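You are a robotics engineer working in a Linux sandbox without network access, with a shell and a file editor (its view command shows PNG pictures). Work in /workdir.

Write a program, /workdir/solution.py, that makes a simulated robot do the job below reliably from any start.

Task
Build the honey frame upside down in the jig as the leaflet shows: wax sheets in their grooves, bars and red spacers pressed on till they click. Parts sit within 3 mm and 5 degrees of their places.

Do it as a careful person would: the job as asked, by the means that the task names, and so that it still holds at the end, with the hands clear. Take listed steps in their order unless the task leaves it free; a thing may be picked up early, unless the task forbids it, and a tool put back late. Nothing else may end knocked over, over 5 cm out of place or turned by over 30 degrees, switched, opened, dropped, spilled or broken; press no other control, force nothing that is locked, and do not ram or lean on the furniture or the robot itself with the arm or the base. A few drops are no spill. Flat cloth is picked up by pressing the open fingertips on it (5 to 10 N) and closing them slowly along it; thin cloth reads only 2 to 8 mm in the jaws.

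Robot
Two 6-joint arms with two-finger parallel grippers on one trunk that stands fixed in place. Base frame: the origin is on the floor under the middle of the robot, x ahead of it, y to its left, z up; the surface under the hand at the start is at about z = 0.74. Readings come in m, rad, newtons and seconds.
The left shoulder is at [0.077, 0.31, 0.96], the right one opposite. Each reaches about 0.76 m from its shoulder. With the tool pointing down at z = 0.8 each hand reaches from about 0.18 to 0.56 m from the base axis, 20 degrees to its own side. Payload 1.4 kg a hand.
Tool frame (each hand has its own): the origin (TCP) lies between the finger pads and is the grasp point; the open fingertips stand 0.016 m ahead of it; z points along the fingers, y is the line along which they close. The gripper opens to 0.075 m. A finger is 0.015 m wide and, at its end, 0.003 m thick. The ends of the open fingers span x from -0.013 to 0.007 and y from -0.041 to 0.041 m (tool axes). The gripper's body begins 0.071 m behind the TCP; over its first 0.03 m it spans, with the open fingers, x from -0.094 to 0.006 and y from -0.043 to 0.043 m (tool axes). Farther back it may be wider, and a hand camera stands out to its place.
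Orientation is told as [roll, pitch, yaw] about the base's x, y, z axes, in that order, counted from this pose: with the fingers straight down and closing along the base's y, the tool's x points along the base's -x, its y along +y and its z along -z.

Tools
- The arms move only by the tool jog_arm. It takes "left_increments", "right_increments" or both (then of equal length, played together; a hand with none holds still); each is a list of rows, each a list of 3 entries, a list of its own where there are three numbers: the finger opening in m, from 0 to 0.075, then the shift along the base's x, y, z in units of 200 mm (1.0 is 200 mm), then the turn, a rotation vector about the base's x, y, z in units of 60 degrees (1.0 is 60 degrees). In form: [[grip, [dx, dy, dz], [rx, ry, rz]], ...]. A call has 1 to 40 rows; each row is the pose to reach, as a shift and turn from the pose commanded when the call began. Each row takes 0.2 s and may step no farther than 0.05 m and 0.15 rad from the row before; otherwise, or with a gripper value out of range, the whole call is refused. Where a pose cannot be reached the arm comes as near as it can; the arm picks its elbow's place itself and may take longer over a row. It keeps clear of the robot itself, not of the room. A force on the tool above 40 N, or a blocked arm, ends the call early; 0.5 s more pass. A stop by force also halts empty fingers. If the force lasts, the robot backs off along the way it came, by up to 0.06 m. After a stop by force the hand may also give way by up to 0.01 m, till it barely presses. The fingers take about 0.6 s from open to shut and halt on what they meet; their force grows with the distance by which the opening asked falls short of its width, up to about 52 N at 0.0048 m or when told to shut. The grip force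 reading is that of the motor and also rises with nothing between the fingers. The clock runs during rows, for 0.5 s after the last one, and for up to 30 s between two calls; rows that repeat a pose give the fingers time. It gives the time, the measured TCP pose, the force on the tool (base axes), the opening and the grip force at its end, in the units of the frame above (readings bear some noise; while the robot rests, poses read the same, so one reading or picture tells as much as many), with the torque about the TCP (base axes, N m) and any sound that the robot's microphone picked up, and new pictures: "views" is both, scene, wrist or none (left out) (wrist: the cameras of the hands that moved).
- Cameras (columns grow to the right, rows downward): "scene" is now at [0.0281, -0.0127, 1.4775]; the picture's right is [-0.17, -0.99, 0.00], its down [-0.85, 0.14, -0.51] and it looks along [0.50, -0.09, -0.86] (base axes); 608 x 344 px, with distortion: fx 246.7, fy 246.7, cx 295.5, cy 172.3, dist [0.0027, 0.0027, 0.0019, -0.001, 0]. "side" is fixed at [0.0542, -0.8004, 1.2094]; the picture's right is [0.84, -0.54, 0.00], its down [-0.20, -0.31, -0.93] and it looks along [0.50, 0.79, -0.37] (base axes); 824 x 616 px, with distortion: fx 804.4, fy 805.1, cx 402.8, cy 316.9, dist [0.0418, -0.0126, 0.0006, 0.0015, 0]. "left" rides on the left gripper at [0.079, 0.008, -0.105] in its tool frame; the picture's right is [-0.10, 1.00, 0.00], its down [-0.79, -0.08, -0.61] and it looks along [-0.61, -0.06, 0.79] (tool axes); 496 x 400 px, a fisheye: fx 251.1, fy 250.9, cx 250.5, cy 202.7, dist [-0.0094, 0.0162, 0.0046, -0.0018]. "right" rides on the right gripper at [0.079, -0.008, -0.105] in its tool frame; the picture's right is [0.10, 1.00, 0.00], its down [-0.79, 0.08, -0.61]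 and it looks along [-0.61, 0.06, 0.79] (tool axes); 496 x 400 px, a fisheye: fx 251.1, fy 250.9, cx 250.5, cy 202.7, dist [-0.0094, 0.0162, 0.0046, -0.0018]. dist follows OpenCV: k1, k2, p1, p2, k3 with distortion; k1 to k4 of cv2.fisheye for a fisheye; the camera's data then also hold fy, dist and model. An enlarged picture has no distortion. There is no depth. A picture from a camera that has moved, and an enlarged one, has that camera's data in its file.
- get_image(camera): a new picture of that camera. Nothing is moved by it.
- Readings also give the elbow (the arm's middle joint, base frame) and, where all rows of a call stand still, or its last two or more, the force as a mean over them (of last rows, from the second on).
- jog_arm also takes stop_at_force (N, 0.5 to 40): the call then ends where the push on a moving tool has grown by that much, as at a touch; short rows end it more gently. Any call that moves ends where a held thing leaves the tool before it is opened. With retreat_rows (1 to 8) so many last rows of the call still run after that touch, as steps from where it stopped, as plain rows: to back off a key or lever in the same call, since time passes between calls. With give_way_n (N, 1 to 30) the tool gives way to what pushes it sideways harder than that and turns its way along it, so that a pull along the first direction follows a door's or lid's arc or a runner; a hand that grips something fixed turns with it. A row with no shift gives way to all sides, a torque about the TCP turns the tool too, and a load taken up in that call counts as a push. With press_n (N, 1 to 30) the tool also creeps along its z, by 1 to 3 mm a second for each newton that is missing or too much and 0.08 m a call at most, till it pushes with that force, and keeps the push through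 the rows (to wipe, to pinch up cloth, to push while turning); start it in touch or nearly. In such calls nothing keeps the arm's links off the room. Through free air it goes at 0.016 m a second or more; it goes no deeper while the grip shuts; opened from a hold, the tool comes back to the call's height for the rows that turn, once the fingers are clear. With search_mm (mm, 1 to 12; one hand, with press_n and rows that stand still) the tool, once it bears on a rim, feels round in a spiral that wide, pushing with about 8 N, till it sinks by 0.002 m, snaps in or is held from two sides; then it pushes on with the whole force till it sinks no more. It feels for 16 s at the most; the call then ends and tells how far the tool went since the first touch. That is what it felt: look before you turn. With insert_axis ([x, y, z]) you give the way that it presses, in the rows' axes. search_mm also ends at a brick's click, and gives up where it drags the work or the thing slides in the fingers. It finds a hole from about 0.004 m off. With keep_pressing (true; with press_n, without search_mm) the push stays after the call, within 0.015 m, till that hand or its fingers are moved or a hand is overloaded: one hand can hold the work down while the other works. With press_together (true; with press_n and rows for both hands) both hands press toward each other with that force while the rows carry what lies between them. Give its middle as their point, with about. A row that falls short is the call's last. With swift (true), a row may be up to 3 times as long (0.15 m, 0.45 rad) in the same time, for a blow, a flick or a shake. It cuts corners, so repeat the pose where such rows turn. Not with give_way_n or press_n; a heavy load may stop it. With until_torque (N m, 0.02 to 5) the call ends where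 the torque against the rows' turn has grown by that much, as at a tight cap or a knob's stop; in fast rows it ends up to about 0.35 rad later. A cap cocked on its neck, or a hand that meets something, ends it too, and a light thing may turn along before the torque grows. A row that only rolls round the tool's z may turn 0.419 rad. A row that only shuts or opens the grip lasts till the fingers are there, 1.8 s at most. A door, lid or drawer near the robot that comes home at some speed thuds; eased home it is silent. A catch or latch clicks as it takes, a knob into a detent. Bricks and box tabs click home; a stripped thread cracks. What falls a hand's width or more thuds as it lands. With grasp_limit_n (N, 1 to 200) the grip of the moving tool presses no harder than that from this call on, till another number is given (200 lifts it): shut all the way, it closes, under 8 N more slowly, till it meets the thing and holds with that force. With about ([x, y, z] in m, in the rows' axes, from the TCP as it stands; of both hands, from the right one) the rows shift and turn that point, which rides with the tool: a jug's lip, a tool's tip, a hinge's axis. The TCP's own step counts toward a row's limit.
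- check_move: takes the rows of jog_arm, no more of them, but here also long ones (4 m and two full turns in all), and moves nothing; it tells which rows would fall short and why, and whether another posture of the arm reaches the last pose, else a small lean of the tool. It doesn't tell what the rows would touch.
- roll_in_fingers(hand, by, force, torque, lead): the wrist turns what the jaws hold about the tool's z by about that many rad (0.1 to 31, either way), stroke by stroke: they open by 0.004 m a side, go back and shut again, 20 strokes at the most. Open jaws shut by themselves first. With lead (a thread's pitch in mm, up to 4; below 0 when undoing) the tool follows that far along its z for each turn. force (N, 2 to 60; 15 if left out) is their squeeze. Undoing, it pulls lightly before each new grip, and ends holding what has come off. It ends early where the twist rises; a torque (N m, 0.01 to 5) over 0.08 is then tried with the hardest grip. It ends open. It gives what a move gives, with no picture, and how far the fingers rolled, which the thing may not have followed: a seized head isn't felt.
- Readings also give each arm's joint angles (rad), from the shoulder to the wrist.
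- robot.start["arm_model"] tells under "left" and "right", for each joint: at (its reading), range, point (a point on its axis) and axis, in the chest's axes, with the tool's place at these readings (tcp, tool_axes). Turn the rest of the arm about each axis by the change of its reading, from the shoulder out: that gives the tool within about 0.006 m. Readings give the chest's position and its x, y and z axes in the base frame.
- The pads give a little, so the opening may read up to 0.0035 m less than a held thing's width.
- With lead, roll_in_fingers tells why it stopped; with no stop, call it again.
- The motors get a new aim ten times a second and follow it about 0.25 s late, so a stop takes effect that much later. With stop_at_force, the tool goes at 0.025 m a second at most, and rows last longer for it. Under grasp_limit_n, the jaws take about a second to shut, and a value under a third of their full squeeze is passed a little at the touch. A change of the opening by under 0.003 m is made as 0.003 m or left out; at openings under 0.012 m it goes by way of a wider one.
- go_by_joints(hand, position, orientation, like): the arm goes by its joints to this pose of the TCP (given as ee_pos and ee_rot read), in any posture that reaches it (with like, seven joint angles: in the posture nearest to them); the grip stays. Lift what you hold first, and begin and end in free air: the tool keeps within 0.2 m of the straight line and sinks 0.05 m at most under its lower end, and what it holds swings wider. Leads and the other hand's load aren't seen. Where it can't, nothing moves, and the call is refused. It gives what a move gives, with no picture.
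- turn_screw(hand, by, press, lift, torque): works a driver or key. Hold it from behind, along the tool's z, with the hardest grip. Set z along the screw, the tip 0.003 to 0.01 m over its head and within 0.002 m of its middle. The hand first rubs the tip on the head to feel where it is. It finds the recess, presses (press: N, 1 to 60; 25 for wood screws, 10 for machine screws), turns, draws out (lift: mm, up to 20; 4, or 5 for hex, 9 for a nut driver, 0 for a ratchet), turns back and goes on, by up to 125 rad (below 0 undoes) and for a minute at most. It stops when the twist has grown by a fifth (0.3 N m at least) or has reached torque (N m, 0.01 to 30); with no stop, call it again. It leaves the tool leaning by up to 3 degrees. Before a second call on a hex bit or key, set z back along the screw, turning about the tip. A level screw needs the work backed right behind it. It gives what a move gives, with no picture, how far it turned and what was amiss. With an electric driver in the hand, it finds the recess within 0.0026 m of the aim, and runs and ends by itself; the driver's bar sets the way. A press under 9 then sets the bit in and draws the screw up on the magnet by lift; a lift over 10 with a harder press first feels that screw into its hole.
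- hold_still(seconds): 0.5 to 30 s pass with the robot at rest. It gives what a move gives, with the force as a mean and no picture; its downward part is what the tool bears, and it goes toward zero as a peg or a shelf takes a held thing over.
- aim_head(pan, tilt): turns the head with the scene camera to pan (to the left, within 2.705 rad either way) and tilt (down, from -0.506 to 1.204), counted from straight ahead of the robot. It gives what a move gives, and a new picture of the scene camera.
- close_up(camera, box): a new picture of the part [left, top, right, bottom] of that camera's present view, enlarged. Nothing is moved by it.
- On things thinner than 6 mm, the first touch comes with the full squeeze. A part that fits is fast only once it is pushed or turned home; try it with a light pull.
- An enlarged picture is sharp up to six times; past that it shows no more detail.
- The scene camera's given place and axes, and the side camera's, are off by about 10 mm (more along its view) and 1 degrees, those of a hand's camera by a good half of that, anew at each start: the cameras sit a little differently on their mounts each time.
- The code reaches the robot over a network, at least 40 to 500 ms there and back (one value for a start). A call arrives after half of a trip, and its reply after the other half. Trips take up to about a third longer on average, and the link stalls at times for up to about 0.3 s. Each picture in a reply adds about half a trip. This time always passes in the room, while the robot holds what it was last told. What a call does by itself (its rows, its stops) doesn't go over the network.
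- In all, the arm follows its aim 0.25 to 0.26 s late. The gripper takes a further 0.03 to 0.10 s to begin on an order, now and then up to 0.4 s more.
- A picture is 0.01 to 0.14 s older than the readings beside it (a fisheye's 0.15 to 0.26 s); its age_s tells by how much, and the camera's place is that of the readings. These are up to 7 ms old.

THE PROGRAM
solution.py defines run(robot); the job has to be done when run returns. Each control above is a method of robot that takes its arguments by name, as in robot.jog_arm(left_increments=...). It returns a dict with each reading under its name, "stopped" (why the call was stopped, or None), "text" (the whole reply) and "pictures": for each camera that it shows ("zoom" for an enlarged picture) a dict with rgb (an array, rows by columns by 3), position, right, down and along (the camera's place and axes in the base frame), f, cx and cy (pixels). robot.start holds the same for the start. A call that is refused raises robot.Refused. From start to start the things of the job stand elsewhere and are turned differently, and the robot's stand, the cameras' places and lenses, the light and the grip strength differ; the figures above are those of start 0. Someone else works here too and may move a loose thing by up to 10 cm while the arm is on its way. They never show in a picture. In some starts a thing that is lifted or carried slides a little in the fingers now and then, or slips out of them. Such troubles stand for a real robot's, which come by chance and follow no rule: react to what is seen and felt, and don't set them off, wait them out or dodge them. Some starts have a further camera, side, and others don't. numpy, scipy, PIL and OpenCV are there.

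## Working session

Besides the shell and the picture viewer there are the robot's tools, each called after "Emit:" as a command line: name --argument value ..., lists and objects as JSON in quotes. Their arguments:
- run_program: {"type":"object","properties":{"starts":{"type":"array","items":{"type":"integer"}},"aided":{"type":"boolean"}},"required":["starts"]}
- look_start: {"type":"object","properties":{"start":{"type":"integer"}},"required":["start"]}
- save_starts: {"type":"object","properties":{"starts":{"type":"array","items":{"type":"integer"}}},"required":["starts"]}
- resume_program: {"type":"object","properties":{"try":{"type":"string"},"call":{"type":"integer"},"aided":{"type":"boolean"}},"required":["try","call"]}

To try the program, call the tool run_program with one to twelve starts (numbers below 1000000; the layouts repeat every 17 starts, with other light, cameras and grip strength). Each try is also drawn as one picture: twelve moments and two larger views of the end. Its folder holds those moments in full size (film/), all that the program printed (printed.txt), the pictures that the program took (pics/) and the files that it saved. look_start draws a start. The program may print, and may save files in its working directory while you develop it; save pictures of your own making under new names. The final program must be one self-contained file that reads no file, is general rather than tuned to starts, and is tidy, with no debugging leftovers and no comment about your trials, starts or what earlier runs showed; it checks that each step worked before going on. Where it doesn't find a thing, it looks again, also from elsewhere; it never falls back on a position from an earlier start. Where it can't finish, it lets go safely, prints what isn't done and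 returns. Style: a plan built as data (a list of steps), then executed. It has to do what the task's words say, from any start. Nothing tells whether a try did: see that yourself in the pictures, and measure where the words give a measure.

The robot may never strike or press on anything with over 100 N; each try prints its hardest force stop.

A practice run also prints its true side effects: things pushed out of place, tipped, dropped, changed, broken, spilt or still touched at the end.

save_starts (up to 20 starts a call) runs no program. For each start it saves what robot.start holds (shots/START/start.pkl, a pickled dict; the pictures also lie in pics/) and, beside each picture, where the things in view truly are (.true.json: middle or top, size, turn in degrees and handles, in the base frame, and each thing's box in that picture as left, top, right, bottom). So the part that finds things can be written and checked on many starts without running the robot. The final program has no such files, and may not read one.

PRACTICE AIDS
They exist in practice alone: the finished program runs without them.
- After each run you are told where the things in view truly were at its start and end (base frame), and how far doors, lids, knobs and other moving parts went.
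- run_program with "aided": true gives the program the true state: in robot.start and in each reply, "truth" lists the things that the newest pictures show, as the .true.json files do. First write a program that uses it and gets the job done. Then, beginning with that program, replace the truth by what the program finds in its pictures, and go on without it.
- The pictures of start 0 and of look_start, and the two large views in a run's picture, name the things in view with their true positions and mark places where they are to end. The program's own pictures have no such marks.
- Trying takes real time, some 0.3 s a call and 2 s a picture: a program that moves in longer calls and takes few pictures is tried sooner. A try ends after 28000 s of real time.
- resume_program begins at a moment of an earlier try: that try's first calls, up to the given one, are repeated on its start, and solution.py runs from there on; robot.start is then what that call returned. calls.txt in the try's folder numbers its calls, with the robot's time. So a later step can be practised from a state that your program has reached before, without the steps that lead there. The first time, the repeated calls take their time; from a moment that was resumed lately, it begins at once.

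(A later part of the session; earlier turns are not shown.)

```bash
cd /workdir; cat src/g_find.py src/h_cell.py
```

```text
# ---------------------------------------------------------------- finding things on the table

CELL = 3 * MM
GRID = np.stack(np.meshgrid(np.arange(0.2, 0.9, CELL), np.arange(-0.66, 0.66, CELL), indexing="ij"), -1)


class Overhead:
    """What a view shows of the level plane at height z, leaving out what known bodies hide."""

    def __init__(self, view, z, bodies):
        points = np.dstack([GRID, np.full(GRID.shape[:2], z)]).reshape(-1, 3)
        uv, inside = view.project(points)
        rays = unit(points - view.T[:3, 3])
        bare = np.isin(cast(view.T[:3, 3], rays, bodies)[1], (MATERIALS.index("table"), UNKNOWN))
        self.seen = (inside & bare).reshape(GRID.shape[:2])
        self.tints = tint(view.colours(uv.reshape(GRID.shape)))
        usual = self.seen & (GRID[..., 0] < 0.7) & (np.abs(GRID[..., 1]) < 0.5)
        if usual.any():
            self.tints -= np.median(self.tints[usual], axis=0)

    def likeness(self, material):
        off = (self.tints - LOOKS[material]) / (0.35, 0.12 + 0.2 * LOOKS[material][1], 0.13)
        return (np.exp(-0.5 * (off ** 2).sum(2)) * self.seen).astype(np.float32)

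    def bare(self, points):
        """Whether nothing but table is seen under the points."""
        cells = tuple(np.clip(np.rint((points[:, :2] - GRID[0, 0]) / CELL).astype(int), 0, np.array(GRID.shape[:2]) - 1).T)
        return np.mean(self.seen[cells] & (self.likeness("table")[cells] < 0.1)) < 0.2

    def patches(self, material, width, length, yaws, count):
        """The likeliest places (x, y, yaw) of an oblong of that material, its length along y at yaw 0."""
        likeness = self.likeness(material)
        half = int((np.hypot(width, length) / 2 + 0.02) / CELL)
        a, b = np.mgrid[-half:half + 1, -half:half + 1] * CELL
        scores = []
        for yaw in yaws:
            out = np.maximum(np.abs(a * np.cos(yaw) + b * np.sin(yaw)) - width / 2,
                             np.abs(b * np.cos(yaw) - a * np.sin(yaw)) - length / 2)
            inner, rim = out < 0, (out > CELL) & (out < 4 * CELL)
            scores.append(cv2.filter2D(likeness, -1, (inner / inner.sum() - rim / rim.sum()).astype(np.float32),
                                       borderType=cv2.BORDER_CONSTANT))
        best, yaw_at = np.max(scores, 0), np.asarray(yaws)[np.argmax(scores, 0)]
        found = []
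        while len(found) < count and best.max() > 0.08:
            k = np.unravel_index(best.argmax(), best.shape)
            found.append((*GRID[k], yaw_at[k]))
            a, b = np.moveaxis(GRID - GRID[k], -1, 0)
            c, s = np.cos(yaw_at[k]), np.sin(yaw_at[k])
            best[(np.abs(a * c + b * s) < width) & (np.abs(b * c - a * s) < 0.6 * length + 0.01)] = 0
        return found

    def backdrop(self):
        """Slabs that lean back from the feet of whatever stands at the far side, such as the leaflet."""
        other = (self.seen & (self.likeness("table") < 0.25) & (GRID[..., 0] > 0.62)).astype(np.uint8)
        solid = cv2.morphologyEx(other, cv2.MORPH_OPEN, np.ones((17, 17), np.uint8))
        slabs = []
        for k in range(0, solid.shape[1] - 10, 10):
            rows = np.flatnonzero(solid[:, k:k + 10].any(1))
            if len(rows):
                slabs.append(Body("backdrop", [box((0, 100), (0, 30), (-50, 290), "unknown")],
                                  pose((*GRID[rows[0], k], TABLE_Z), turn(Y * 15 * DEG))))
        return slabs


# ---------------------------------------------------------------- the workplace as the robot knows it

TRUNK = Body("trunk", [box((-200, 125), (-420, 420), (0, 155), "unknown"), box((-50, 50), (-60, 60), (0, 900), "unknown")],
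             pose(Z * TABLE_Z), compact=False)
WALL = [box((-400, 600), (625, 700), (0, 900), "unknown")]
UNSEEN = Body("unseen", [box((220, 900), (-700, 700), (0, 160), "unknown")], pose(Z * TABLE_Z))


def aimed(spot, azimuths, tilts, rolls, distance):
    """Tool poses that point at spot from that distance, leaning from straight down (all angles in degrees)."""
    turns = Rotation.from_euler("ZYZ", [(a, -t, r - a) for a in azimuths for t in tilts for r in rolls], degrees=True)
    poses = np.tile(pose(spot), (len(turns), 1, 1))
    poses[:, :3, :3] = turns.as_matrix() @ DOWN
    return poses @ pose(-Z * distance)


def propped(room, part, T, half, eye):
    """Poses that look like T from the eye but lie on top of what is in the way, level or with one end down.

    half leads from the part's middle to one of its ends.
    """
    middle, poses = apply(T, part.centre), []
    ends = np.array([middle - half, middle + half])
    for shares in ((1, 1), (1, 0), (0, 1))[:1 if part.kind is RED else 3]:
        for rise in np.arange(0, 0.07, 0.002):
            a, b = ends + (eye - ends) / (eye - ends)[:, 2:] * rise * np.c_[list(shares)]
            U = screw(np.r_[(a + b) / 2 - middle, np.cross(unit(half), unit(b - a))], middle) @ T
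            if room.clearance(part.balls(U), floor=-np.inf) > -1.5 * MM:
                poses.append(U)
                break
        if poses and poses[0][2, 3] < T[2, 3] + MM:
            break
    return poses


@dataclass
class Guess:
    odds: float
    strays: dict
    freedoms: dict
    ratings: dict
    found: list
    poses: dict


class Cell:
    """Knows where things are, looks at them, and moves the arms between them."""

    def __init__(self, robot):
        self.robot = robot
        self.head = Head(robot)
        self.arms = [Arm(robot, "left", 1), Arm(robot, "right", -1)]
        self.bench, self.table, self.backdrop, self.parts = None, None, [UNSEEN], []

    def other(self, arm):
        return self.arms[arm is self.arms[0]]

    def bodies(self):
        hands = [body for arm in self.arms for body in (*arm.fingers.values(), arm.palm, *arm.links)]
        return [self.bench] * (self.bench is not None) + [part for part in self.parts if not part.lost] + hands

    def room(self, arm, without=(), alone=False):
        """All that the arm has to keep clear of; if alone, the other arm is taken to give way unless it holds a part."""
        other, parts = self.other(arm), [part for part in self.parts if part is not arm.held and part not in without]
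        return Room([TRUNK] + [self.bench] * (self.bench is not None) + self.backdrop + parts,
                    None if alone and not other.held else other.bulk() + (0, 0, 0, 0.008 if other.held else 0.02))

    def holder(self, part):
        return next((arm for arm in self.arms if arm.held is part), None)

    # ------------------------------------------------------------ moving

    def passable(self, arm, room, a, b, ends, margin):
        """Whether the way from posture a to b keeps clear; near the route's ends it may be as tight as they are."""
        length, done = np.abs(b - a) @ vec(0.55, 0.55, 0.45, 0.3, 0.25, 0.22) + 1e-9, 0.0
        while done < length:
            q = a + (b - a) * done / length
            p = arm.tool(q)[:3, 3]
            need = min([margin] + [least - 3 * MM + 0.12 * np.linalg.norm(p - end) for end, least in ends])
            free = arm.clearance(room, q, laden=True, enough=0.08)
            if free < need:
                return False
            done += max(2 * (free - need), 0.015)
        return True

    def route(self, arm, goal, margin=0.022):
        """Postures by way of which the arm gets to the goal clear of everything."""
        room = self.room(arm)
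        nodes = [arm.q, goal]
        ends = [(arm.tool(q)[:3, 3], arm.clearance(room, q, laden=True)) for q in nodes]
        for q in nodes[:2]:
            T = arm.tool(q)
            nodes += [arm.joints(shifted(T, way * far)) for far in (0.04, 0.08, 0.14, 0.2)
                      for way in (Z, -T[:3, 2], unit(Z - X), *unit(Z + DICE.normal(size=(2, 3))))]
        for shares in DICE.dirichlet((1, 1, 0.4), 60):
            nodes.append(shares @ [arm.q, goal, self.rest(arm)] + DICE.normal(size=6) * 0.25 - DICE.random() * vec(0, 0.7, 0.3, 0, 0, 0))
        nodes = np.array(nodes[:2] + [q for q in nodes[2:] if slack(q) > 0.03
                                      and arm.clearance(room, q, laden=True) > min(margin, *(e[1] for e in ends))])
        costs, proven = cdist(nodes, nodes, w=(3, 3, 2, 1, 1, 0.5)) + 0.15, set()
        for _ in range(250):
            before = dijkstra(costs, indices=1, return_predecessors=True)[1]
            way = [0]
            while before[way[-1]] >= 0:
                way.append(before[way[-1]])
            if way[-1] != 1:
                break
            for i, j in zip(way, way[1:]):
                if (i, j) not in proven and not self.passable(arm, room, nodes[i], nodes[j], ends, margin):
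                    costs[i, j] = costs[j, i] = 0
                    break
                proven.add((i, j))
            else:
                return nodes[way[1:]]
        return None

    def go(self, arm, T):
        """Takes the tool to pose T."""
        if slack(arm.joints(T)) < 0:
            raise Trouble(f"the {arm.name} arm cannot reach there")
        self.assume(arm, arm.joints(T))

    def assume(self, arm, goal):
        """Takes the arm to a posture; the other arm makes way if need be."""
        other, rooms = self.other(arm), [self.room(arm, alone=alone) for alone in (False, True)]
        hindered = np.subtract(*(arm.clearance(room, goal, laden=True) for room in rooms)) < 0
        way = None if hindered else self.route(arm, goal)
        if way is None and not self.parked(other) and not other.held:
            retreat = self.route(other, self.rest(other))
            if retreat is not None:
                other.travel(retreat)
        for margin in (0.022, 0.022, 0.012):
            way = self.route(arm, goal, margin) if way is None else way
        if way is None:
            raise Trouble(f"no clear way for the {arm.name} arm")
        arm.travel(way, 0.7 if arm.held else 1.0)

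    @staticmethod
    def rest(arm):
        return joints_for(arm.side, pose((0.24, 0.42 * arm.side, 1.0), turn(Z * 0.6 * arm.side) @ DOWN))

    def parked(self, arm):
        return np.abs(arm.q - self.rest(arm)).max() < 0.1

    def park(self, arm):
        if not self.parked(arm):
            self.assume(arm, self.rest(arm))

    # ------------------------------------------------------------ looking

    def look(self, shots, doubts):
        """Fits the cameras and the doubted parts to the shots (camera, view); gives how well each part was found.

        Whatever fits badly may be farther off than was thought, but only if all the pictures together bear that out.
        """
        shots = [(camera, view) for camera, view in shots if view]
        for camera, view in shots:
            view.T = camera.eye()
        before = {thing: thing.T for thing in self.bodies() + [view for _, view in shots]}
        best = self.guess(shots, doubts, before, {})
        for thing, mm in itertools.product([*self.arms, *doubts], (3, 8)):
            if best.ratings.get(thing, 1) < 0.55:
                best = max(best, self.guess(shots, doubts, before, {**best.strays, thing: mm}), key=lambda guess: guess.odds)
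        found = {part: best.ratings[part] for part in doubts if part in best.found}
        for thing, T in (best.poses if len(found) == len(doubts) else before).items():
            thing.T = T
        if len(found) < len(doubts):
            return self.look(shots, {part: doubts[part] for part in found}) if found else {}
        for camera in (self.head, *self.arms):
            if camera in best.freedoms:
                camera.learn(best.freedoms[camera])
        return found

    def guess(self, shots, doubts, before, strays):
        """One fit of all the cameras and doubted parts, in which some of them may have strayed by some mm."""
        for thing, T in before.items():
            thing.T = T
        views, bodies, freedoms, ratings, adrift = [view for _, view in shots], self.bodies(), {}, {}, []
        known = [self.bench] + [part for part in self.parts if not (part in doubts or part.lost or self.holder(part))]
        for camera in dict.fromkeys([camera for camera, _ in shots] + [arm for arm in self.arms if arm.held]):
            own = [view for taker, view in shots if taker is camera]
            freedoms[camera] = freedom = camera.freedom(own, strays.get(camera, 0.3))
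            if sum(len(group.uv) for group in edge_groups(own, known, bodies, 7.0)) > 25:
                ratings[camera] = matched(fit(own, known, bodies, [freedom]))
            if own and ratings.get(camera, 0) < 0.35:
                freedom.undo()
                adrift.append(freedom)
        for part, basis in doubts.items():
            pivot = apply(self.holder(part).T, Z * PAD) if self.holder(part) else part.middle()
            freedoms[part] = Freedom([part], pivot, basis, self.doubt_about(part, strays.get(part, 0)) * (part in strays))
            fit(views, [part], bodies, [freedoms[part]] + adrift)
        marks = [body for body in known if body is self.bench or body.seated]
        groups = fit(views, marks + list(doubts), bodies, list(freedoms.values()), wide=False)
        ratings.update({part: agreement(groups, part) for part in doubts})
        odds = evidence(groups) - sum(f.used @ f.used for f in freedoms.values()) / 2 - sum(2 + mm / 2 for mm in strays.values())
        found = [part for part in doubts if matched([g for g in groups if g.body is part]) > (0.2 if self.holder(part) else 0.3)]
        return Guess(odds, strays, freedoms, ratings, found, {thing: thing.T for thing in before})

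    def doubt_about(self, part, mm):
        """How a part may be off, give or take some mm: it stays flat against the pads, the table or its rack."""
        if self.holder(part):
            return turned(self.holder(part).T, doubt((mm, 0.1 * mm, mm), (0.15 * mm, mm, 0.15 * mm)))
        if part.seated:
            return doubt(0.4 * mm, 0.4 * mm)
        flat = apply(part.T, part.rim)[:, 2].min() < TABLE_Z + 0.015 and np.abs(part.T[2, :3]).max() > np.cos(3 * DEG)
        return part.loose(mm) if flat else doubt(mm, min(0.08 / part.radius, 2) * mm)

    def watch(self, part, cameras, basis):
        """Looks at a part, at a long one also at each end, and fits its pose; tells how well it was found, 0 if not at all."""
        shots = []
        for camera, spot in itertools.product(cameras, apply(part.T, part.spots)):
            if not any(taker is camera and view and view.shows(spot) for taker, view in shots):
                shots.append((camera, camera.close_up(spot, 0.1 if part.long else max(0.085, 1.3 * part.radius))))
        return self.look(shots, {part: basis}).get(part, 0)

    def sees(self, eye, points, ignoring=()):
        """The share of the points that nothing hides from eye."""
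        offsets = np.atleast_2d(points) - eye
        far = cast(eye, unit(offsets), [body for body in self.bodies() if body not in ignoring])[0]
        return np.mean(far > np.linalg.norm(offsets, axis=1) - 6 * MM)

    def vantages(self, arm, points, distance, facing, afresh):
        """A few postures in which the arm's camera sees the points well; it looks along facing if it can."""
        poses = np.vstack([aimed(np.mean(points, 0), range(-120, 121, 20), (25, 45, 60, 75), range(-120, 121, 30), far)
                           for far in (distance, distance + 0.06)])
        qs = arm.joints(poses)
        sights, moves = unit(np.mean(points, 0) - (poses @ arm.lens)[:, :3, 3]), np.linalg.norm(qs - arm.q, axis=1)
        costs = 0.05 * moves + np.arange(len(qs)) // (len(qs) // 2) * 0.15 + 0.5 * afresh * (moves < 0.5)
        costs += DICE.random(len(qs)) * 0.1 + (0 if facing is None else 1 - np.abs(sights @ facing))
        room, own, options = self.room(arm), [*arm.carried(), *arm.links], []
        for k in sorted(np.flatnonzero(slack(qs) > 0.08), key=lambda k: costs[k])[:500]:
            if sum(cost < costs[k] for cost, _ in options) >= 4:
                break
            if arm.clearance(room, qs[k]) > 0.03:
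                options.append((costs[k] + 1.5 * (1 - self.sees((poses[k] @ arm.lens)[:3, 3], points, own)), k))
        return [qs[k] for _, k in sorted(options)[:4]]

    def bring_eye(self, arm, points, distance, facing=None, afresh=False):
        """Takes a hand to where its camera sees the points well, if afresh to a new place; tells whether it got there."""
        for q in self.vantages(arm, points, distance, facing, afresh):
            way = self.route(arm, q)
            if way is not None:
                arm.travel(way)
                return True
        return False

    # ------------------------------------------------------------ getting to know the place

    def find_lens(self, arm):
        """Works out how the hand's camera sits from how it sees the fingers."""
        shots = []
        for opening in (WIDE_OPEN, 0.02):
            arm.set_opening(opening)
            hand = [Body(body.name, body.pieces, body.T) for body in arm.carried()]
            shots.append((arm.enlarged((110, 120, 390, 400)), hand))
        freedom = Freedom([view for view, _ in shots], arm.eye()[:3, 3], turned(arm.T, doubt((6, 4, 7), 0.5)))
        for reach, widths in ((70, (4, 3)), (10, (2.5, 1.5)), (7, (1.2, 0.9, 0.8))):
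            groups = [group for view, hand in shots for group in edge_groups([view], hand[:2], hand)]
            for group in groups:
                group.measure(reach)
            if reach > 10:
                search(groups, [freedom], reach)
            settle(groups, [freedom], widths)
        arm.lens = inverse(arm.T) @ freedom.motion @ arm.eye()

    def table_view(self):
        """The head's picture of the whole work area."""
        self.head.whole.T = self.head.eye()
        uv = self.head.whole.project([(x, y, TABLE_Z) for x, y in ((0.26, -0.5), (0.26, 0.5), (0.85, -0.5), (0.85, 0.5))])[0]
        return self.head.enlarged(np.clip(np.r_[uv.min(0) - 8, uv.max(0) + 8], 0, np.tile(self.head.whole.size, 2)))

    def find_bench(self, view):
        """Finds the jig, if the view shows it; the racks stand beside it with their parts."""
        for x, y, yaw in Overhead(view, TABLE_Z + 0.015, self.bodies()).patches("jig", 0.07, 0.464, np.arange(-45, 45, 3) * DEG, 3):
            bench = Body("bench", BENCH, pose((x, y, TABLE_Z), turn(Z * yaw)), compact=False)
            parts = [Part(kind, bench.T @ T) for kind, T in RACKED]
            view.T = self.head.eye()
            stand = Freedom([bench, *parts], bench.T[:3, 3], doubt((8, 8, 0), (0, 0, 2)))
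            camera = self.head.freedom([view])
            groups = fit([view], [bench, *parts], [bench, *parts] + self.bodies(), [stand, camera])
            if agreement(groups, bench) > 0.25:
                self.head.learn(camera)
                self.bench, self.parts = bench, parts
                return True
        return False

    def sightings(self, part, view):
        """Lists of poses in which the part would explain a patch of its colour in the view."""
        turns = Rotation.from_euler("xyz", part.kind.lying, degrees=True).as_matrix()
        sizes = np.abs(turns) @ (part.bounds[1] - part.bounds[0])
        (width, length, height), eye = sizes[0], view.T[:3, 3]
        overhead = Overhead(view, TABLE_Z + height / 2, [body for body in self.bodies() if body is not self.bench])
        room = Room([self.bench] + [other for other in self.parts if not other.lost])
        yaws = np.arange(-90, 90, 2 if part.long else 6) * DEG
        for x, y, yaw in overhead.patches(part.pieces[0].material, width + 0.2 * height, length, yaws, 4):
            spot, poses = vec(x, y, TABLE_Z + height / 2), []
            for R, size in zip(turn(Z * yaw) @ turns, sizes):
                middle = spot + (eye - spot) * (size[2] - height) / 2 / (eye - spot)[2]
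                poses += propped(room, part, pose(middle - R @ part.centre, R), turn(Z * yaw) @ Y * size[1] / 2, eye)
            if x < 0.8 and poses:
                yield poses

    def find(self, part, camera, view, likely=(), least=0.5):
        """Looks for a part at the likely poses and at whatever is new in the camera's view; tells whether it is found."""
        lost, part.lost, options = part.lost, True, []
        bodies = self.bodies()
        barred = part.mirages + [other.T for other in self.parts if other.kind is part.kind and not other.lost]
        for poses in itertools.chain([[T] for T in likely], self.sightings(part, view)):
            near = camera.close_up(apply(poses[0], part.centre), 0.6 * part.radius + 0.03)
            for trial in [Part(part.kind, T) for T in poses if near]:
                groups = fit([near], [trial], bodies + [trial], [Freedom([trial], trial.middle(), self.doubt_about(trial, 5))])
                if agreement(groups, trial) > least and not any(trial.near(T, 12) for T in barred):
                    upright = 4 * (trial.T[2, 2] > 0.9)
                    options.append((evidence(groups) + upright, agreement(groups, trial), trial.T))
            if any(rating > 0.65 for _, rating, _ in options):
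                break
        if options:
            part.T = max(options, key=lambda option: option[0])[2]
        part.lost = lost and not options
        return bool(options)

    def outlooks(self, spot):
        """Views of the table, each with its camera: the head's, then the hands' from all round, beginning near the spot."""
        yield self.head, self.table_view()
        targets = [apply(self.bench.T, (x, y, 0)) for x in (-0.1, 0.14) for y in both_ways(0.12, 0.35)]
        for target in sorted(targets, key=lambda target: np.linalg.norm(target - spot)):
            arm = self.arms[int(target[1] < 0)]
            self.park(self.other(arm))
            if self.bring_eye(arm, [target], 0.2):
                view = arm.enlarged((40, 10, 460, 350))
                self.look([(arm, view)], {})
                yield arm, view

    def survey(self):
        """Finds the jig and the parts, and learns how the cameras and the arms are off."""
        for arm in self.arms:
            self.go(arm, pose((0.29, 0.39 * arm.side, 0.98), turn(Z * 0.3 * arm.side) @ turn(Y * 0.15) @ DOWN))
            self.find_lens(arm)
            self.park(arm)
        for pan, tilt in ((0, 0.92), (0.2, 0.8), (-0.2, 1.0)):
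            self.head.aim(pan, tilt)
            view = self.table_view()
            if self.find_bench(view):
                break
        else:
            raise Trouble("the jig is not to be seen")
        for kind in (TOP, BOTTOM, RED, RED):
            part = Part(kind, shifted(self.bench.T, -Z))
            part.lost = True
            self.parts.append(part)
            self.find(part, self.head, view)
        self.table = Overhead(view, TABLE_Z, self.bodies())
        self.backdrop = self.table.backdrop() + [Body("wall", WALL, self.bench.T)]
        bars = [part for part in self.parts if part.long and not part.lost]
        for arm in self.arms:
            for y, facing in ((0.05, None), (0.2, unit(vec(1, arm.side, -1)))):
                spot = apply(self.bench.T, (0.04, y * arm.side, 0.02))
                if self.bring_eye(arm, [spot], 0.2, facing):
                    self.look([(arm, arm.close_up(spot, 0.2))], {bar: bar.loose(2) for bar in bars})
            self.park(arm)
```

```bash
cd /workdir; cat src/i_hold.py
```

```text
# ---------------------------------------------------------------- choosing how to hold a part

@dataclass(eq=False)
class Berth:
    """A pose in which a part lies or is to lie, and how high it has to be lifted to be free there."""
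    T: np.ndarray
    entry: float
    final: bool = False
    aloft: bool = False          # it goes from one hand to the other here
    taker: np.ndarray = None     # the room which that other hand needs


@dataclass(eq=False)
class Hold:
    arm: Arm
    tool: np.ndarray     # the tool's pose in the part's frame
    width: float         # 0 if the shut fingers only push on it
    cost: float


def gape(width):
    """How far the fingers are open as they go for a hold of that width."""
    return width + 0.022 if width else 0.0


DETOUR = 1.1    # the price of changing the hold on the way
REGRIP = 1.2    # the price of having to take hold anew to press a part home
REPEAT = 0.5    # the price of going for a part in a way that has been tried before


class Holds:
    """Many ways to hold a part that lies at T, as tool poses in its frame, with a width and a price for each.

    The pads may meet it askew; once lifted it lies flat against them, and the tool has the settled pose.
    """

    def __init__(self, part, T, skewed=True):
        up, options = T[2, :3], []
        skews = [(0, 0)] + skewed * {RED: [(twist, 0) for twist in both_ways(10, 20)], SIDE: [], WAX: []}.get(
            part.kind, [(0, skew) for skew in both_ways(6, 11, 15, 18, 21, 24, 27)])
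        angles = np.array([(*skew, lean) for skew in skews for lean in range(-95, 96, 5)]) * DEG
        for (point, axis, width), sign in itertools.product(part.kind.holds, BOTH):
            if abs(axis @ up) > 0.5:
                continue
            close = sign * axis
            down = unit(close * (close @ up) - up)
            tools, settled = np.tile(pose(vec(*point) * MM), (2, len(angles), 1, 1))
            for poses, turns in ((tools, angles), (settled, angles * Z)):
                poses[:, :3, :3] = np.c_[np.cross(close, down), close, down] @ Rotation.from_euler("ZXY", turns).as_matrix()
            tips = np.array([(x, y * (width / 2 + 2), 16 - PAD / MM, 1000) for x in (-4.1, 7) for y in BOTH]) * MM
            rise = np.maximum(TABLE_Z + 1.5 * MM - ((T @ tools)[:, 2] @ tips.T).min(1), 0)[:, None] * up
            tools[:, :3, 3] += rise
            settled[:, :3, 3] += rise
            options.append((tools @ pose(-Z * PAD), settled @ pose(-Z * PAD), np.full(len(angles), width * MM),
                            1.5 * np.abs(angles[:, :2]).sum(1) + 12 * angles[:, 1] ** 4 + 0.1 * angles[:, 2] ** 2))
        self.tools, self.settled, self.widths, self.prices = map(np.concatenate, zip(*options))
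        self.pads = (self.tools @ (0, 0, PAD, 1))[:, :3]

    def reach(self, arm, source, berth):
        """For each hold, the price of reaching it at the source and at the berth."""
        return (tightness(arm, source.T @ self.tools, source),
                np.min([tightness(arm, berth.T @ twin @ self.settled, berth) for twin in TWINS], axis=0))


class Pokes:
    """Many ways to set the shut fingertips on a point of a part's top, in the form of Holds."""

    def __init__(self, point):
        self.tools = aimed(point, range(0, 360, 20), (5, 15, 25, 35), range(0, 360, 20), 0.0) @ place(-1.5, 0, -16)
        self.tools[:, 2, 3] += np.abs(self.tools[:, 2, :2]) @ vec(5.5, 2.8) * MM
        self.settled, self.widths, self.prices = self.tools, np.zeros(len(self.tools)), 1 + self.tools[:, 2, 2]


def holds_between(part, source, berth):
    if source.aloft:
        holds = Holds(part, berth.T, skewed=False)
        holds.prices += 4 * (part.bounds[1][2] - holds.pads[:, 2])
    else:
        holds = Holds(part, source.T)
    holds.prices += 2 * np.linalg.norm(np.cross(holds.pads - part.centre, source.T[2, :3]), axis=1)
    return holds


def tightness(arm, T, berth):
    """The price of tool poses for being near the joints' ends, in a berth and above it; fine work needs more room."""
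    least = np.minimum(slack(arm.joints(T)), slack(arm.joints(shifted(T, Z * (berth.entry + 0.012)))))
    lack = np.maximum((0.27 if berth.final or berth.aloft else 0.17) - least, 0)
    return np.where(least < 0.03, np.inf, 16 * lack ** 2 + 6 * np.maximum(lack - 0.11, 0))


def nearness(free):
    return np.inf if free < 4 * MM else 60 * max(0.009 - free, 0)


def crowding(arm, room, T, opening):
    """The price of a tool pose for being near things."""
    return nearness(arm.clearance(room, arm.joints(T), opening, enough=0.02, grace=8 * MM))


def weakness(arm, T, point, newtons):
    """The price of pushing down at a point with the tool at T, which the soft wrist joints may not manage."""
    effort = newtons / arm.might(arm.joints(T), point)
    return 0.35 * effort + 5 * max(effort - 0.85, 0)


def letting_go(arm, room, part, tool, width, berth):
    """The price of the best way to bring a part so held into a berth, and the pose in which it is then let go."""
    best = np.inf, None
    for twin in TWINS:
        end = berth.T @ twin
        price = tightness(arm, end @ tool, berth)
        if berth.final and part.kind.presses and price < best[0]:
            price += min(weakness(arm, end @ tool, apply(end @ tool, Z * PAD), part.kind.newtons), REGRIP)
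        if berth.taker is not None and price < best[0]:
            price += nearness(apart(hand_balls(end @ tool, width + 0.014), berth.taker) - 0.012)
        for short in np.arange(0, 0.071 if part.kind is WAX and berth.final else 0.001, 0.01):
            if price + 8 * short < best[0]:
                cost = price + 8 * short + crowding(arm, room, shifted(end @ tool, Z * short), width + 0.012)
                best = min(best, (cost, shifted(end, Z * short)), key=lambda option: option[0])
    return best


def cheapest(cell, arms, part, T, holds, bounds, sequel, limit=np.inf):
    """The hold on a part at T that costs least with what follows.

    bounds(arm) gives the cost of reaching each hold, and one that its sequel cannot beat.
    """
    itself, best = Room([Body("part", part.pieces)]), None
    for arm in arms:
        room, (first, least) = cell.room(arm, without=[part], alone=True), bounds(arm)
        first = first + holds.prices
        for k in np.argsort(first + least)[:800]:
            tool, width = holds.tools[k], holds.widths[k]
            if first[k] + least[k] >= limit:
                break
            if itself.clearance(np.c_[apply(tool, HAND_BALLS[:, :3]), HAND_BALLS[:, 3]], floor=-np.inf) < 0.012:
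                continue
            cost = first[k] + crowding(arm, room, T @ tool, gape(width)) + REPEAT * sum(
                taker is arm and np.linalg.norm(gap(U, T @ tool) * (1, 1, 1, 0.05, 0.05, 0.05)) < 0.018 for taker, U in part.tried)
            cost += sequel(arm, holds.settled[k], width) if cost + least[k] < limit else np.inf
            if cost < limit:
                best, limit = Hold(arm, tool, width, cost), cost
    return best


def hold_to_carry(cell, arms, part, source, berth, limit=np.inf):
    """The best hold by which one of the arms takes the part from the source (None: its hand) to the berth, or None."""
    rooms = {arm: cell.room(arm, without=[part], alone=True) for arm in arms}
    for room in rooms.values():
        room.balls = None

    def sequel(arm, tool, width):
        return letting_go(arm, rooms[arm], part, tool, width, berth)[0]

    if source is None:
        arm = cell.holder(part)
        cost = sequel(arm, inverse(arm.grip), arm.width) if arm in arms else np.inf
        return Hold(arm, inverse(arm.grip), arm.width, cost) if cost < limit else None
    holds = holds_between(part, source, berth)
    return cheapest(cell, arms, part, source.T, holds, lambda arm: holds.reach(arm, source, berth), sequel, limit)


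def hold_to_press(cell, part, point, poke):
    """The best way to push a point of the part down, holding it or with shut fingers, or None."""
    holds, seat = Pokes(point) if poke else Holds(part, part.T, skewed=False), Berth(part.T, 0.01, final=True)
    if not poke:
        holds.prices += 12 * np.linalg.norm((holds.pads - point)[:, :2], axis=1)
    return cheapest(cell, cell.arms, part, part.T, holds,
                    lambda arm: (tightness(arm, part.T @ holds.tools, seat), np.zeros(len(holds.tools))),
                    lambda arm, tool, width: 2 * weakness(arm, part.T @ tool, apply(part.T @ tool, Z * PAD), part.kind.newtons))


def where_it_lies(cell, part):
    room = Room([cell.bench] + [other for other in cell.parts if other is not part])
    free = (rise for rise in np.arange(0.008, 0.14, 0.004) if room.clearance(part.balls(shifted(part.T, Z * rise))) > 3 * MM)
    return Berth(part.T, next(free, 0.14))


def stops_for(cell, part):
    """Berths on the free table in front of the jig, and in the air above it."""
    room, stops = Room([cell.bench] + [other for other in cell.parts if other is not part]), []
    for x, y, yaw in itertools.product((-90, -130), range(-300, 301, 60), {RED: range(0, 180, 30), TOP: (0,), BOTTOM: (0,)}.get(part.kind, ())):
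        T = cell.bench.T @ place(x, y, 0) @ pose(R=turn(Z * yaw * DEG))
        if room.clearance(part.balls(T), floor=-np.inf) > 0.035 and cell.table.bare(apply(T, part.rim)):
            stops.append(Berth(T, 0.004))
    attitudes = [turn(Z * yaw * DEG) @ turn(lean * 30 * DEG) for yaw in range(0, 180, 45)
                 for lean in (0 * X, *both_ways(X, Y))] * (part.kind in (SIDE, WAX))
    for middle, R in itertools.product([vec(0.34, y, z) for y in (-0.07, 0, 0.07) for z in (0.87, 0.93)], attitudes):
        T = pose(middle - R @ part.centre, R)
        if room.clearance(part.balls(T)) > 0.03:
            stops.append(Berth(T, 0.0, aloft=True))
    return stops


def least_costs(cell, part, source, berth):
    """For each arm, a cost that no hold from source to berth can beat."""
    if source is None:
        return np.array([0 if arm.held is part else np.inf for arm in cell.arms])
    holds = holds_between(part, source, berth)
    return np.array([(holds.prices + sum(holds.reach(arm, source, berth))).min() for arm in cell.arms])


def next_leg(cell, part, source, seat):
    """Where to take the part next on its way to its seat, and by which hold; it changes hands between if that helps."""
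    hold = hold_to_carry(cell, cell.arms, part, source, seat)
    best, limit, relays = (seat, hold), hold.cost - DETOUR if hold else 6.0, []
    for stop in stops_for(cell, part) if limit > 0 else ():
        first, onward = least_costs(cell, part, source, stop), least_costs(cell, part, stop, seat)
        relays += [(first[i] + onward[j], first[i], stop, cell.arms[i], cell.arms[j])
                   for i, j in itertools.product((0, 1), (0, 1)) if i != j or not stop.aloft]
    for rank, (least, least_first, stop, giver, taker) in enumerate(sorted(relays, key=lambda option: option[0])):
        if least + (0.02 * rank if best[1] else 0) >= limit:
            break
        onward = hold_to_carry(cell, [taker], part, stop, seat, limit - least_first)
        if onward and stop.aloft:
            stop = Berth(stop.T, 0.0, aloft=True, taker=hand_balls(stop.T @ onward.tool, gape(onward.width)))
        first = onward and hold_to_carry(cell, [giver], part, source, stop, limit - onward.cost)
        if first:
            best, limit = (stop, first), first.cost + onward.cost - 0.15
    if best[1] is None and source is None:
        return refuge(cell, part)
    if best[1] is None:
        raise Trouble(f"no hand can bring the {part.name} to its place")
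    return best


def refuge(cell, part):
    """Where a part that is in the hand can best be left, with that hold: where it was taken, or on the table."""
    berths = [part.source] * (part.source is not None) + [stop for stop in stops_for(cell, part) if not stop.aloft]
    options = [(berth, hold_to_carry(cell, cell.arms, part, None, berth)) for berth in berths]
    if not any(hold for _, hold in options):
        raise Trouble(f"the {part.name} cannot be set down as it is held")
    return min(options, key=lambda option: option[1].cost if option[1] else np.inf)
```

```bash
cd /workdir; cat src/j_work.py src/k_plan.py
```

```text
# ---------------------------------------------------------------- handling parts

class Hands(Cell):
    """Takes parts up, sets them down and presses them home."""

    def expect(self, part, cameras, basis):
        """Looks at a part, which counts as lost if it is not there, and tells how well it was found."""
        rating = self.watch(part, cameras, basis)
        if not rating:
            part.lost = not (self.holder(part) or part.seated)
            part.mirages += [part.T] * part.lost
            raise Trouble(f"the {part.name} is not seen where it should be")
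        return rating

    def expect_held(self, arm, cameras, wide=1.0, settling=np.zeros(3)):
        if not arm.holding():
            raise Trouble(f"the {arm.held.name} has left the fingers")
        self.expect(arm.held, cameras, np.c_[turned(arm.T, doubt((2, 0.8, 2), (1, 2, 1)) * wide), np.r_[0, 0, 0, settling]])

    def way_out(self, arm, part, T):
        """The best straight shift that takes the open hand from pose T clear of the part."""
        itself, room, best = Room([part]), self.room(arm, without=[part], alone=True), (-np.inf, None)
        for way in (Z, unit(Z - T[:3, 2]), -T[:3, 2], unit(Z - 0.4 * T[:3, 2]), unit(Z + 0.3 * T[:3, 2])):
            far = 0.025
            while far < 0.15 and itself.clearance(hand_balls(shifted(T, way * far), 0.0)) < 0.014:
                far += 0.005
            path = np.array([shifted(T, way * d) for d in np.linspace(0.005, far, 6)])
            qs = arm.joints(path)
            free = np.array([min(arm.clearance(room, q, arm.opening, enough=0.015, grace=8 * MM),
                                 itself.clearance(hand_balls(U, arm.opening), floor=-np.inf) + 5 * MM) for q, U in zip(qs, path)])
            merit = free.min() + free.mean() - 0.1 * far + 0.3 * min(slack(qs).min() - 0.05, 0)
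            best = max(best, (merit, way * far), key=lambda option: option[0])
        return best[1]

    def approach(self, part, hold):
        """Takes the hand to just before a hold by sight; gives the tool's pose in that hold."""
        arm = hold.arm
        part.tried.append((arm, part.T @ hold.tool))
        arm.opening = gape(hold.width)
        back = self.way_out(arm, part, part.T @ hold.tool)
        self.go(arm, shifted(part.T @ hold.tool, back))
        for mm in (3, 1, 1):
            if self.expect(part, [arm, self.head], self.doubt_about(part, mm)) < 0.45 and part.kind is RED and not part.seated:
                self.find(part, arm, arm.enlarged((90, 40, 410, 330)), [part.T])
            hover = shifted(part.T @ hold.tool, back)
            miss = arm.miss(hover)
            if miss > 0.025 or np.linalg.norm(gap(arm.T, hover)[3:]) > 20 * DEG:
                raise Trouble(f"the {part.name} has been moved")
            if miss > 3 * MM:
                arm.steady(hover, 3 * MM, 2)
            if miss < 8 * MM:
                break
        return part.T @ hold.tool

    def grasp(self, part, hold):
        arm, T = hold.arm, self.approach(part, hold)
        grounded = part.kind is not RED and hand_balls(T, hold.width)[:, 2].min() < TABLE_Z + 4 * MM
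        near = shifted(T, Z * 4 * MM * grounded)
        arm.slide(near, 0.03)
        arm.steady(near, 1.5 * MM, 4, 0.2 if grounded else 0.6)
        if arm.miss(near) > 4 * MM:
            raise Trouble(f"the hand does not get to the {part.name}")
        if grounded:    # the fingertips rest on the table as they shut, to get as much of a low bar as they can
            for arm.opening in (hold.width + 0.014, hold.width + 0.008):
                arm.slide(T, force=-4.5 * Z, tremor=1.0, linger=7)
        arm.set_opening(0.0, grasp_limit_n=40)
        if not max(hold.width - 0.004, 0.6 * MM) < arm.width < hold.width + 0.006:
            raise Trouble(f"the {part.name} is not between the fingers")
        arm.held, arm.grip, arm.clasp = part, inverse(arm.T) @ part.T, arm.width

    def let_go(self, arm):
        """Opens the hand and draws it away from what is nearest."""
        part = arm.held or min(self.parts, key=lambda near: Room([near]).distances(arm.T[None, :3, 3]).min())
        arm.held = None
        arm.set_opening(min(max(arm.width + 0.014, arm.opening), WIDE_OPEN))
        arm.withdraw(self.way_out(arm, part, arm.T))

    def bring(self, arm, T, speed=0.008, point=(0, 0, 0), **options):
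        """Slides the held part to pose T."""
        arm.slide(T @ inverse(arm.grip), speed, point=apply(T, point), **options)

    def lift(self, arm, entry):
        """Lifts the held part free, upon which it tends to lie flat against the pads; sets it back if it hangs by an edge."""
        part = arm.held
        part.source = Berth(part.T, entry)
        arm.withdraw(Z * (entry + 0.012))
        normal = arm.grip[:3, np.abs(arm.grip[1, :3]).argmax()]
        settling = np.cross(normal * np.sign(normal[1]), Y)
        arm.grip = screw(np.r_[0, 0, 0, 0.75 * settling], Z * PAD) @ arm.grip
        arm.arrange()
        self.expect_held(arm, [arm, self.head], 1.5, 0.3 * arm.T[:3, :3] @ settling)
        if arm.purchase() < 2.5 * MM and len(part.tried) < 3:
            self.sink(arm, part.source.T, entry)
            self.let_go(arm)
            raise Trouble(f"the {part.name} has slid in the fingers")

    def end_pose(self, arm, berth):
        end = letting_go(arm, self.room(arm, alone=True), arm.held, inverse(arm.grip), arm.width, berth)[1]
        if end is None:
            raise Trouble(f"the {arm.held.name} cannot be brought there as it is held")
        return end

    def hand_over(self, giver, meeting, seat):
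        """Passes the held part to the other hand, which takes it as the seat needs."""
        part = giver.held
        self.go(giver, self.end_pose(giver, meeting) @ inverse(giver.grip))
        self.expect_held(giver, [giver, self.head])
        hold = hold_to_carry(self, [self.other(giver)], part, Berth(part.T, 0.0, aloft=True), seat)
        if hold is None:
            raise Trouble(f"the other hand cannot take the {part.name} over")
        self.grasp(part, hold)
        self.let_go(giver)
        self.expect_held(hold.arm, [*self.arms, self.head])

    def line_up(self, arm, target, cameras, tolerance):
        """Brings the held part to the target pose by sight."""
        for wide in (1.0, 0.3, 0.3, 0.3):
            self.expect_held(arm, cameras, wide)
            miss = arm.miss(target @ inverse(arm.grip))
            if miss < tolerance:
                break
            arm.steady(target @ inverse(arm.grip), tolerance)
            if miss < 2 * tolerance and wide < 1:
                break

    def sink(self, arm, end, entry):
        """Feels the held part down towards the pose end, pushing a little where it sticks; gives the height left."""
        height, newtons = arm.held.T[2, 3] - end[2, 3], 0.0
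        while height > 1.0 * MM and newtons < 3 and not arm.held.snapped:
            step = min(0.02 if 0.022 < height < entry - 0.026 else 0.007, height)
            goal = shifted(end, Z * (height - step))
            self.bring(arm, goal, 0.008 + step / 3, tremor=0.7, force=-newtons * Z, linger=4)
            height, before = arm.held.T[2, 3] - end[2, 3], height
            if before - height < 0.3 * step:
                astray = arm.held.kind is WAX and arm.miss(goal @ inverse(arm.grip), 0) > 3.5 * MM
                newtons += 1.2 if height > 2.5 * MM and not astray else 3
        return height

    def put(self, arm, berth):
        """Brings the held part into a berth and keeps hold of it; gives the cameras that look on."""
        part, end = arm.held, self.end_pose(arm, berth)
        entry = berth.entry - (end - berth.T)[2, 3]
        hover = leaning = shifted(end, Z * (entry + 0.005))
        notched, tight = part.kind is SIDE and berth.final, berth.final or part.kind in (SIDE, WAX)
        if notched:
            wall = self.bench.T[:3, 1] * (1 if apply(inverse(self.bench.T), end[:3, 3])[1] < -0.05 else -1)
            leaning = screw(np.r_[0, 0, 0, np.cross(Z, wall) * 4 * DEG], hover[:3, 3] + wall * 4.5 * MM) @ hover
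            hover = shifted(leaning, -wall * 3 * MM)
        self.go(arm, shifted(hover, Z * 0.012) @ inverse(arm.grip))
        points = apply(shifted(end, Z * entry), part.feet)
        if part.long:    # the other hand looks at the half on its own side
            points = np.vstack([points[(points - points.mean(0))[:, 1] * arm.side < 0], points.mean(0)])
        cameras, other = [arm, self.head], self.other(arm)
        for attempt, aside in enumerate(np.outer((0, 0, 0, 1.5, -1.5), end[:3, 0] * MM)):
            if tight and attempt % 2 == 0 and self.bring_eye(other, points, 0.13, (end @ inverse(arm.grip))[:3, 1], attempt > 0):
                cameras = [other, arm, self.head]
            self.line_up(arm, shifted(hover, aside), cameras, (part.kind.play if tight else 4) * MM)
            if notched:
                self.bring(arm, shifted(hover, aside - Z * 0.007), tremor=0.5)
                self.bring(arm, shifted(leaning, aside - Z * 0.009), tremor=0.7, force=0.7 * wall - Z, linger=6)
            if self.sink(arm, shifted(end, aside), entry) < (4 if tight else 12) * MM or part.snapped:
                return cameras
            self.bring(arm, shifted(hover, Z * 0.004), 0.02, tremor=0.5)
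        raise Trouble(f"the {part.name} does not go in")

    def press(self, arm, part, clicks):
        """Pushes down on the part, harder and harder, till that many joints have clicked in all."""
        T, point, before = arm.T, apply(arm.T, Z * PAD), self.clicks()
        most = min(arm.might(arm.q, point), part.kind.newtons + 8)
        with contextlib.suppress(Blocked):
            for newtons, tremor in [(newtons, 0.4) for newtons in (7, *np.arange(13, most - 1.5, 4), most)] + [(most, 1.0)]:
                if self.clicks() < clicks:
                    arm.slide(T, 0.008, tremor, -Z * newtons, point, linger=3)
        part.snapped |= self.clicks() > before
        arm.slide(T, 0.008, point=point, linger=4)

    def press_again(self, part, seat, clicks):
        """Goes for a part at its seat anew, in one way after another, till that many joints have clicked in all."""
        for point, poke in [(point, True) for point in part.kind.pokes] + [(point, False) for point in part.kind.presses]:
            hold = self.clicks() < clicks and hold_to_press(self, part, vec(*point) * MM, poke)
            if hold and poke:
                arm, T = hold.arm, self.approach(part, hold)
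                arm.slide(shifted(T, Z * 5 * MM), 0.03)
                arm.steady(shifted(T, Z * 5 * MM), 1.5 * MM)
                arm.slide(T, tremor=0.7, force=-2 * Z, linger=4)
                self.press(arm, part, clicks)
                arm.withdraw(self.way_out(arm, part, arm.T))
            elif hold:
                self.grasp(part, hold)
                self.expect_held(hold.arm, [hold.arm, self.head], 0.5)
                self.sink(hold.arm, part.nearest_twin(seat.T), seat.entry)
                self.press(hold.arm, part, clicks)
                self.let_go(hold.arm)

    def clicks(self):
        return sum(arm.clicks for arm in self.arms)


# ---------------------------------------------------------------- the job

@dataclass(frozen=True)
class Step:
    title: str
    kind: Kind
    seat: tuple    # of the middle of the part's underside, in mm from that of the jig


PLAN = [
    Step("lay the top bar in the jig, groove up", TOP, (0, 0, 20)),
    Step("press on the right side bar", SIDE, (0, -173.5, 20)),
    Step("press on the middle side bar", SIDE, (0, 0, 20)),
    Step("press on the left side bar", SIDE, (0, 173.5, 20)),
    Step("slide the left wax sheet into its grooves", WAX, (0, 86.9, 32)),
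    Step("slide the right wax sheet into its grooves", WAX, (0, -86.9, 32)),
    Step("press on the bottom bar", BOTTOM, (0, 0, 150)),
    Step("press on the left spacer", RED, (0, 190.3, 20.4)),
    Step("press on the right spacer", RED, (0, -190.3, 20.4)),
]
SETBACKS = 24    # how often things may go wrong before the robot gives up


class Builder(Hands):
    """Carries out the steps of a plan, checks each, and takes stock when something goes wrong."""

    def __init__(self, robot):
        super().__init__(robot)
        self.done, self.silent = {}, []    # the part of each step done; the steps that ended without their click

    def seat(self, step):
        return Berth(self.bench.T @ place(*step.seat), step.kind.entry * MM, final=True)

    def clicks_due(self, *more):
        return sum(bool(step.kind.presses) for step in [*self.done, *more])

    def choose(self, kind, seat):
        """The part to use: one in the hand or at the seat already, else the handiest; a lost one is looked for."""
        part = min((part for part in self.parts if part.kind is kind and not part.seated),
                   key=lambda part: (not self.holder(part), part.off(seat.T)[0] > 0.03, part.lost,
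                                     np.linalg.norm(part.middle() - seat.T[:3, 3] + X * 0.2)))
        if part.lost:
            self.seek(part, seat)
        return part

    def seek(self, part, seat):
        """Looks all over for a lost part, at first only for a clear sight of it."""
        likely = ([part.T] + [shifted(seat.T, Z * rise) for rise in np.arange(0, seat.entry, 0.02)]
                  + [self.bench.T @ T for kind, T in RACKED if kind is part.kind])
        for least in (0.55, 0.35):
            if any(self.find(part, camera, view, likely, least) for camera, view in self.outlooks(part.middle())):
                return
            part.mirages.clear()
        raise Trouble(f"a {part.name} is nowhere to be seen")

    def deliver(self, part, seat):
        """Takes the part to its seat, by way of the table or the other hand if need be; gives the cameras that look on."""
        for _ in range(4):
            source = None if self.holder(part) else where_it_lies(self, part)
            berth, hold = next_leg(self, part, source, seat)
            if source:
                self.grasp(part, hold)
                self.lift(hold.arm, source.entry)
            if berth.aloft:
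                self.hand_over(hold.arm, berth, seat)
                berth = seat
            cameras = self.put(self.holder(part), berth)
            if berth is seat:
                return cameras
            self.let_go(hold.arm)
            part.T = part.nearest_twin(berth.T)
            self.expect(part, cameras, self.doubt_about(part, 3))
        raise Trouble(f"the {part.name} cannot be brought to its place")

    def carry_out(self, step):
        """Puts a part in its place and presses it home; its click tells that it sits, else it is checked by sight."""
        seat, cameras, clicks = self.seat(step), [self.head], self.clicks_due(step)
        part, pressed = self.choose(step.kind, seat), bool(step.kind.presses)
        if not part.snapped and (pressed or self.holder(part) or not part.near(seat.T, 3)):
            cameras = self.deliver(part, seat)
            if pressed:
                self.press(self.holder(part), part, clicks)
        if self.holder(part):
            self.let_go(self.holder(part))
        part.T = part.nearest_twin(seat.T)
        if not pressed or self.clicks() < clicks:
            self.expect(part, cameras, doubt(1.5, 1))
            if not part.near(seat.T, 6 if pressed else 3):
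                part.snapped = False
                raise Trouble(f"the {part.name} does not sit in its place")
            self.press_again(part, seat, clicks)
        if pressed and not part.snapped and self.silent.count(step) < 2:
            self.silent.append(step)
            raise Trouble(f"the {part.name} has not clicked")
        if step.kind is not WAX:
            part.T = part.nearest_twin(seat.T)
        part.seated, self.done[step] = True, part
        print("done:", step.title)
        self.mend(part.middle())

    def mend(self, spot):
        """Presses home what has not clicked or was heard to come apart, beginning near the spot."""
        for step, part in sorted(self.done.items(), key=lambda made: (made[1].snapped, np.linalg.norm(made[1].middle() - spot))):
            if step.kind.presses and self.clicks() < self.clicks_due():
                self.press_again(part, self.seat(step), self.clicks_due())
                part.T = part.nearest_twin(self.seat(step).T)

    def clear_hands(self):
        """Notes what has left the fingers, and gets the empty hands out of the way."""
        for arm in self.arms:
            arm.set_opening(arm.opening)
            if arm.held and not arm.holding():
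                part, arm.held = arm.held, None
                part.lost = not part.seated
                part.T = shifted(part.T, Z * (TABLE_Z - apply(part.T, part.rim)[:, 2].min()) * part.lost)
            if arm.held and (arm.held.seated or arm.held.snapped):
                self.let_go(arm)
            if not arm.held and not self.parked(arm):
                if arm.clearance(self.room(arm, alone=True), arm.q) < 0.01:
                    self.let_go(arm)
                self.park(arm)

    def inspect(self):
        """Takes back the steps whose parts are seen to have left their places; what is joined cannot have."""
        for step, part in list(self.done.items()):
            if part.snapped and self.clicks() >= self.clicks_due() or part.kind is TOP and self.clicks():
                continue
            T = part.T
            if not self.watch(part, [self.head], doubt(1.5, 1)):
                self.find(part, self.head, self.table_view(), [T])
            if part.near(self.seat(step).T, 7):
                part.T = T
            else:
                part.seated = part.snapped = False
                del self.done[step]
                print("undone:", step.title)

    def stand_down(self):
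        """Leaves what is still held where it is safe, and takes the hands away."""
        for arm in self.arms:
            with contextlib.suppress(Trouble):
                if arm.held and arm.holding():
                    self.put(arm, refuge(self, arm.held)[0])
            with contextlib.suppress(Trouble):
                if arm.held:
                    self.sink(arm, shifted(arm.held.T, Z * (TABLE_Z - apply(arm.held.T, arm.held.rim)[:, 2].min())), 0)
                    self.let_go(arm)
        with contextlib.suppress(Trouble):
            self.clear_hands()

    def execute(self, plan):
        for _ in range(SETBACKS):
            try:
                if self.table is None:
                    self.survey()
                self.clear_hands()
                if not any(arm.held for arm in self.arms):
                    self.inspect()
                if len(self.done) == len(plan):
                    self.mend(self.bench.T[:3, 3])
                    break
                for step in plan:
                    if step not in self.done:
                        self.carry_out(step)
            except (Trouble, self.robot.Refused) as trouble:
                print("setback:", trouble)
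        self.stand_down()
        for step in plan:
            if step not in self.done:
                print("NOT DONE:", step.title)
        if self.clicks() < self.clicks_due():
            print(f"NOT DONE: {self.clicks_due() - self.clicks()} of the pressed parts did not click home")


def run(robot):
    Builder(robot).execute(PLAN)
```

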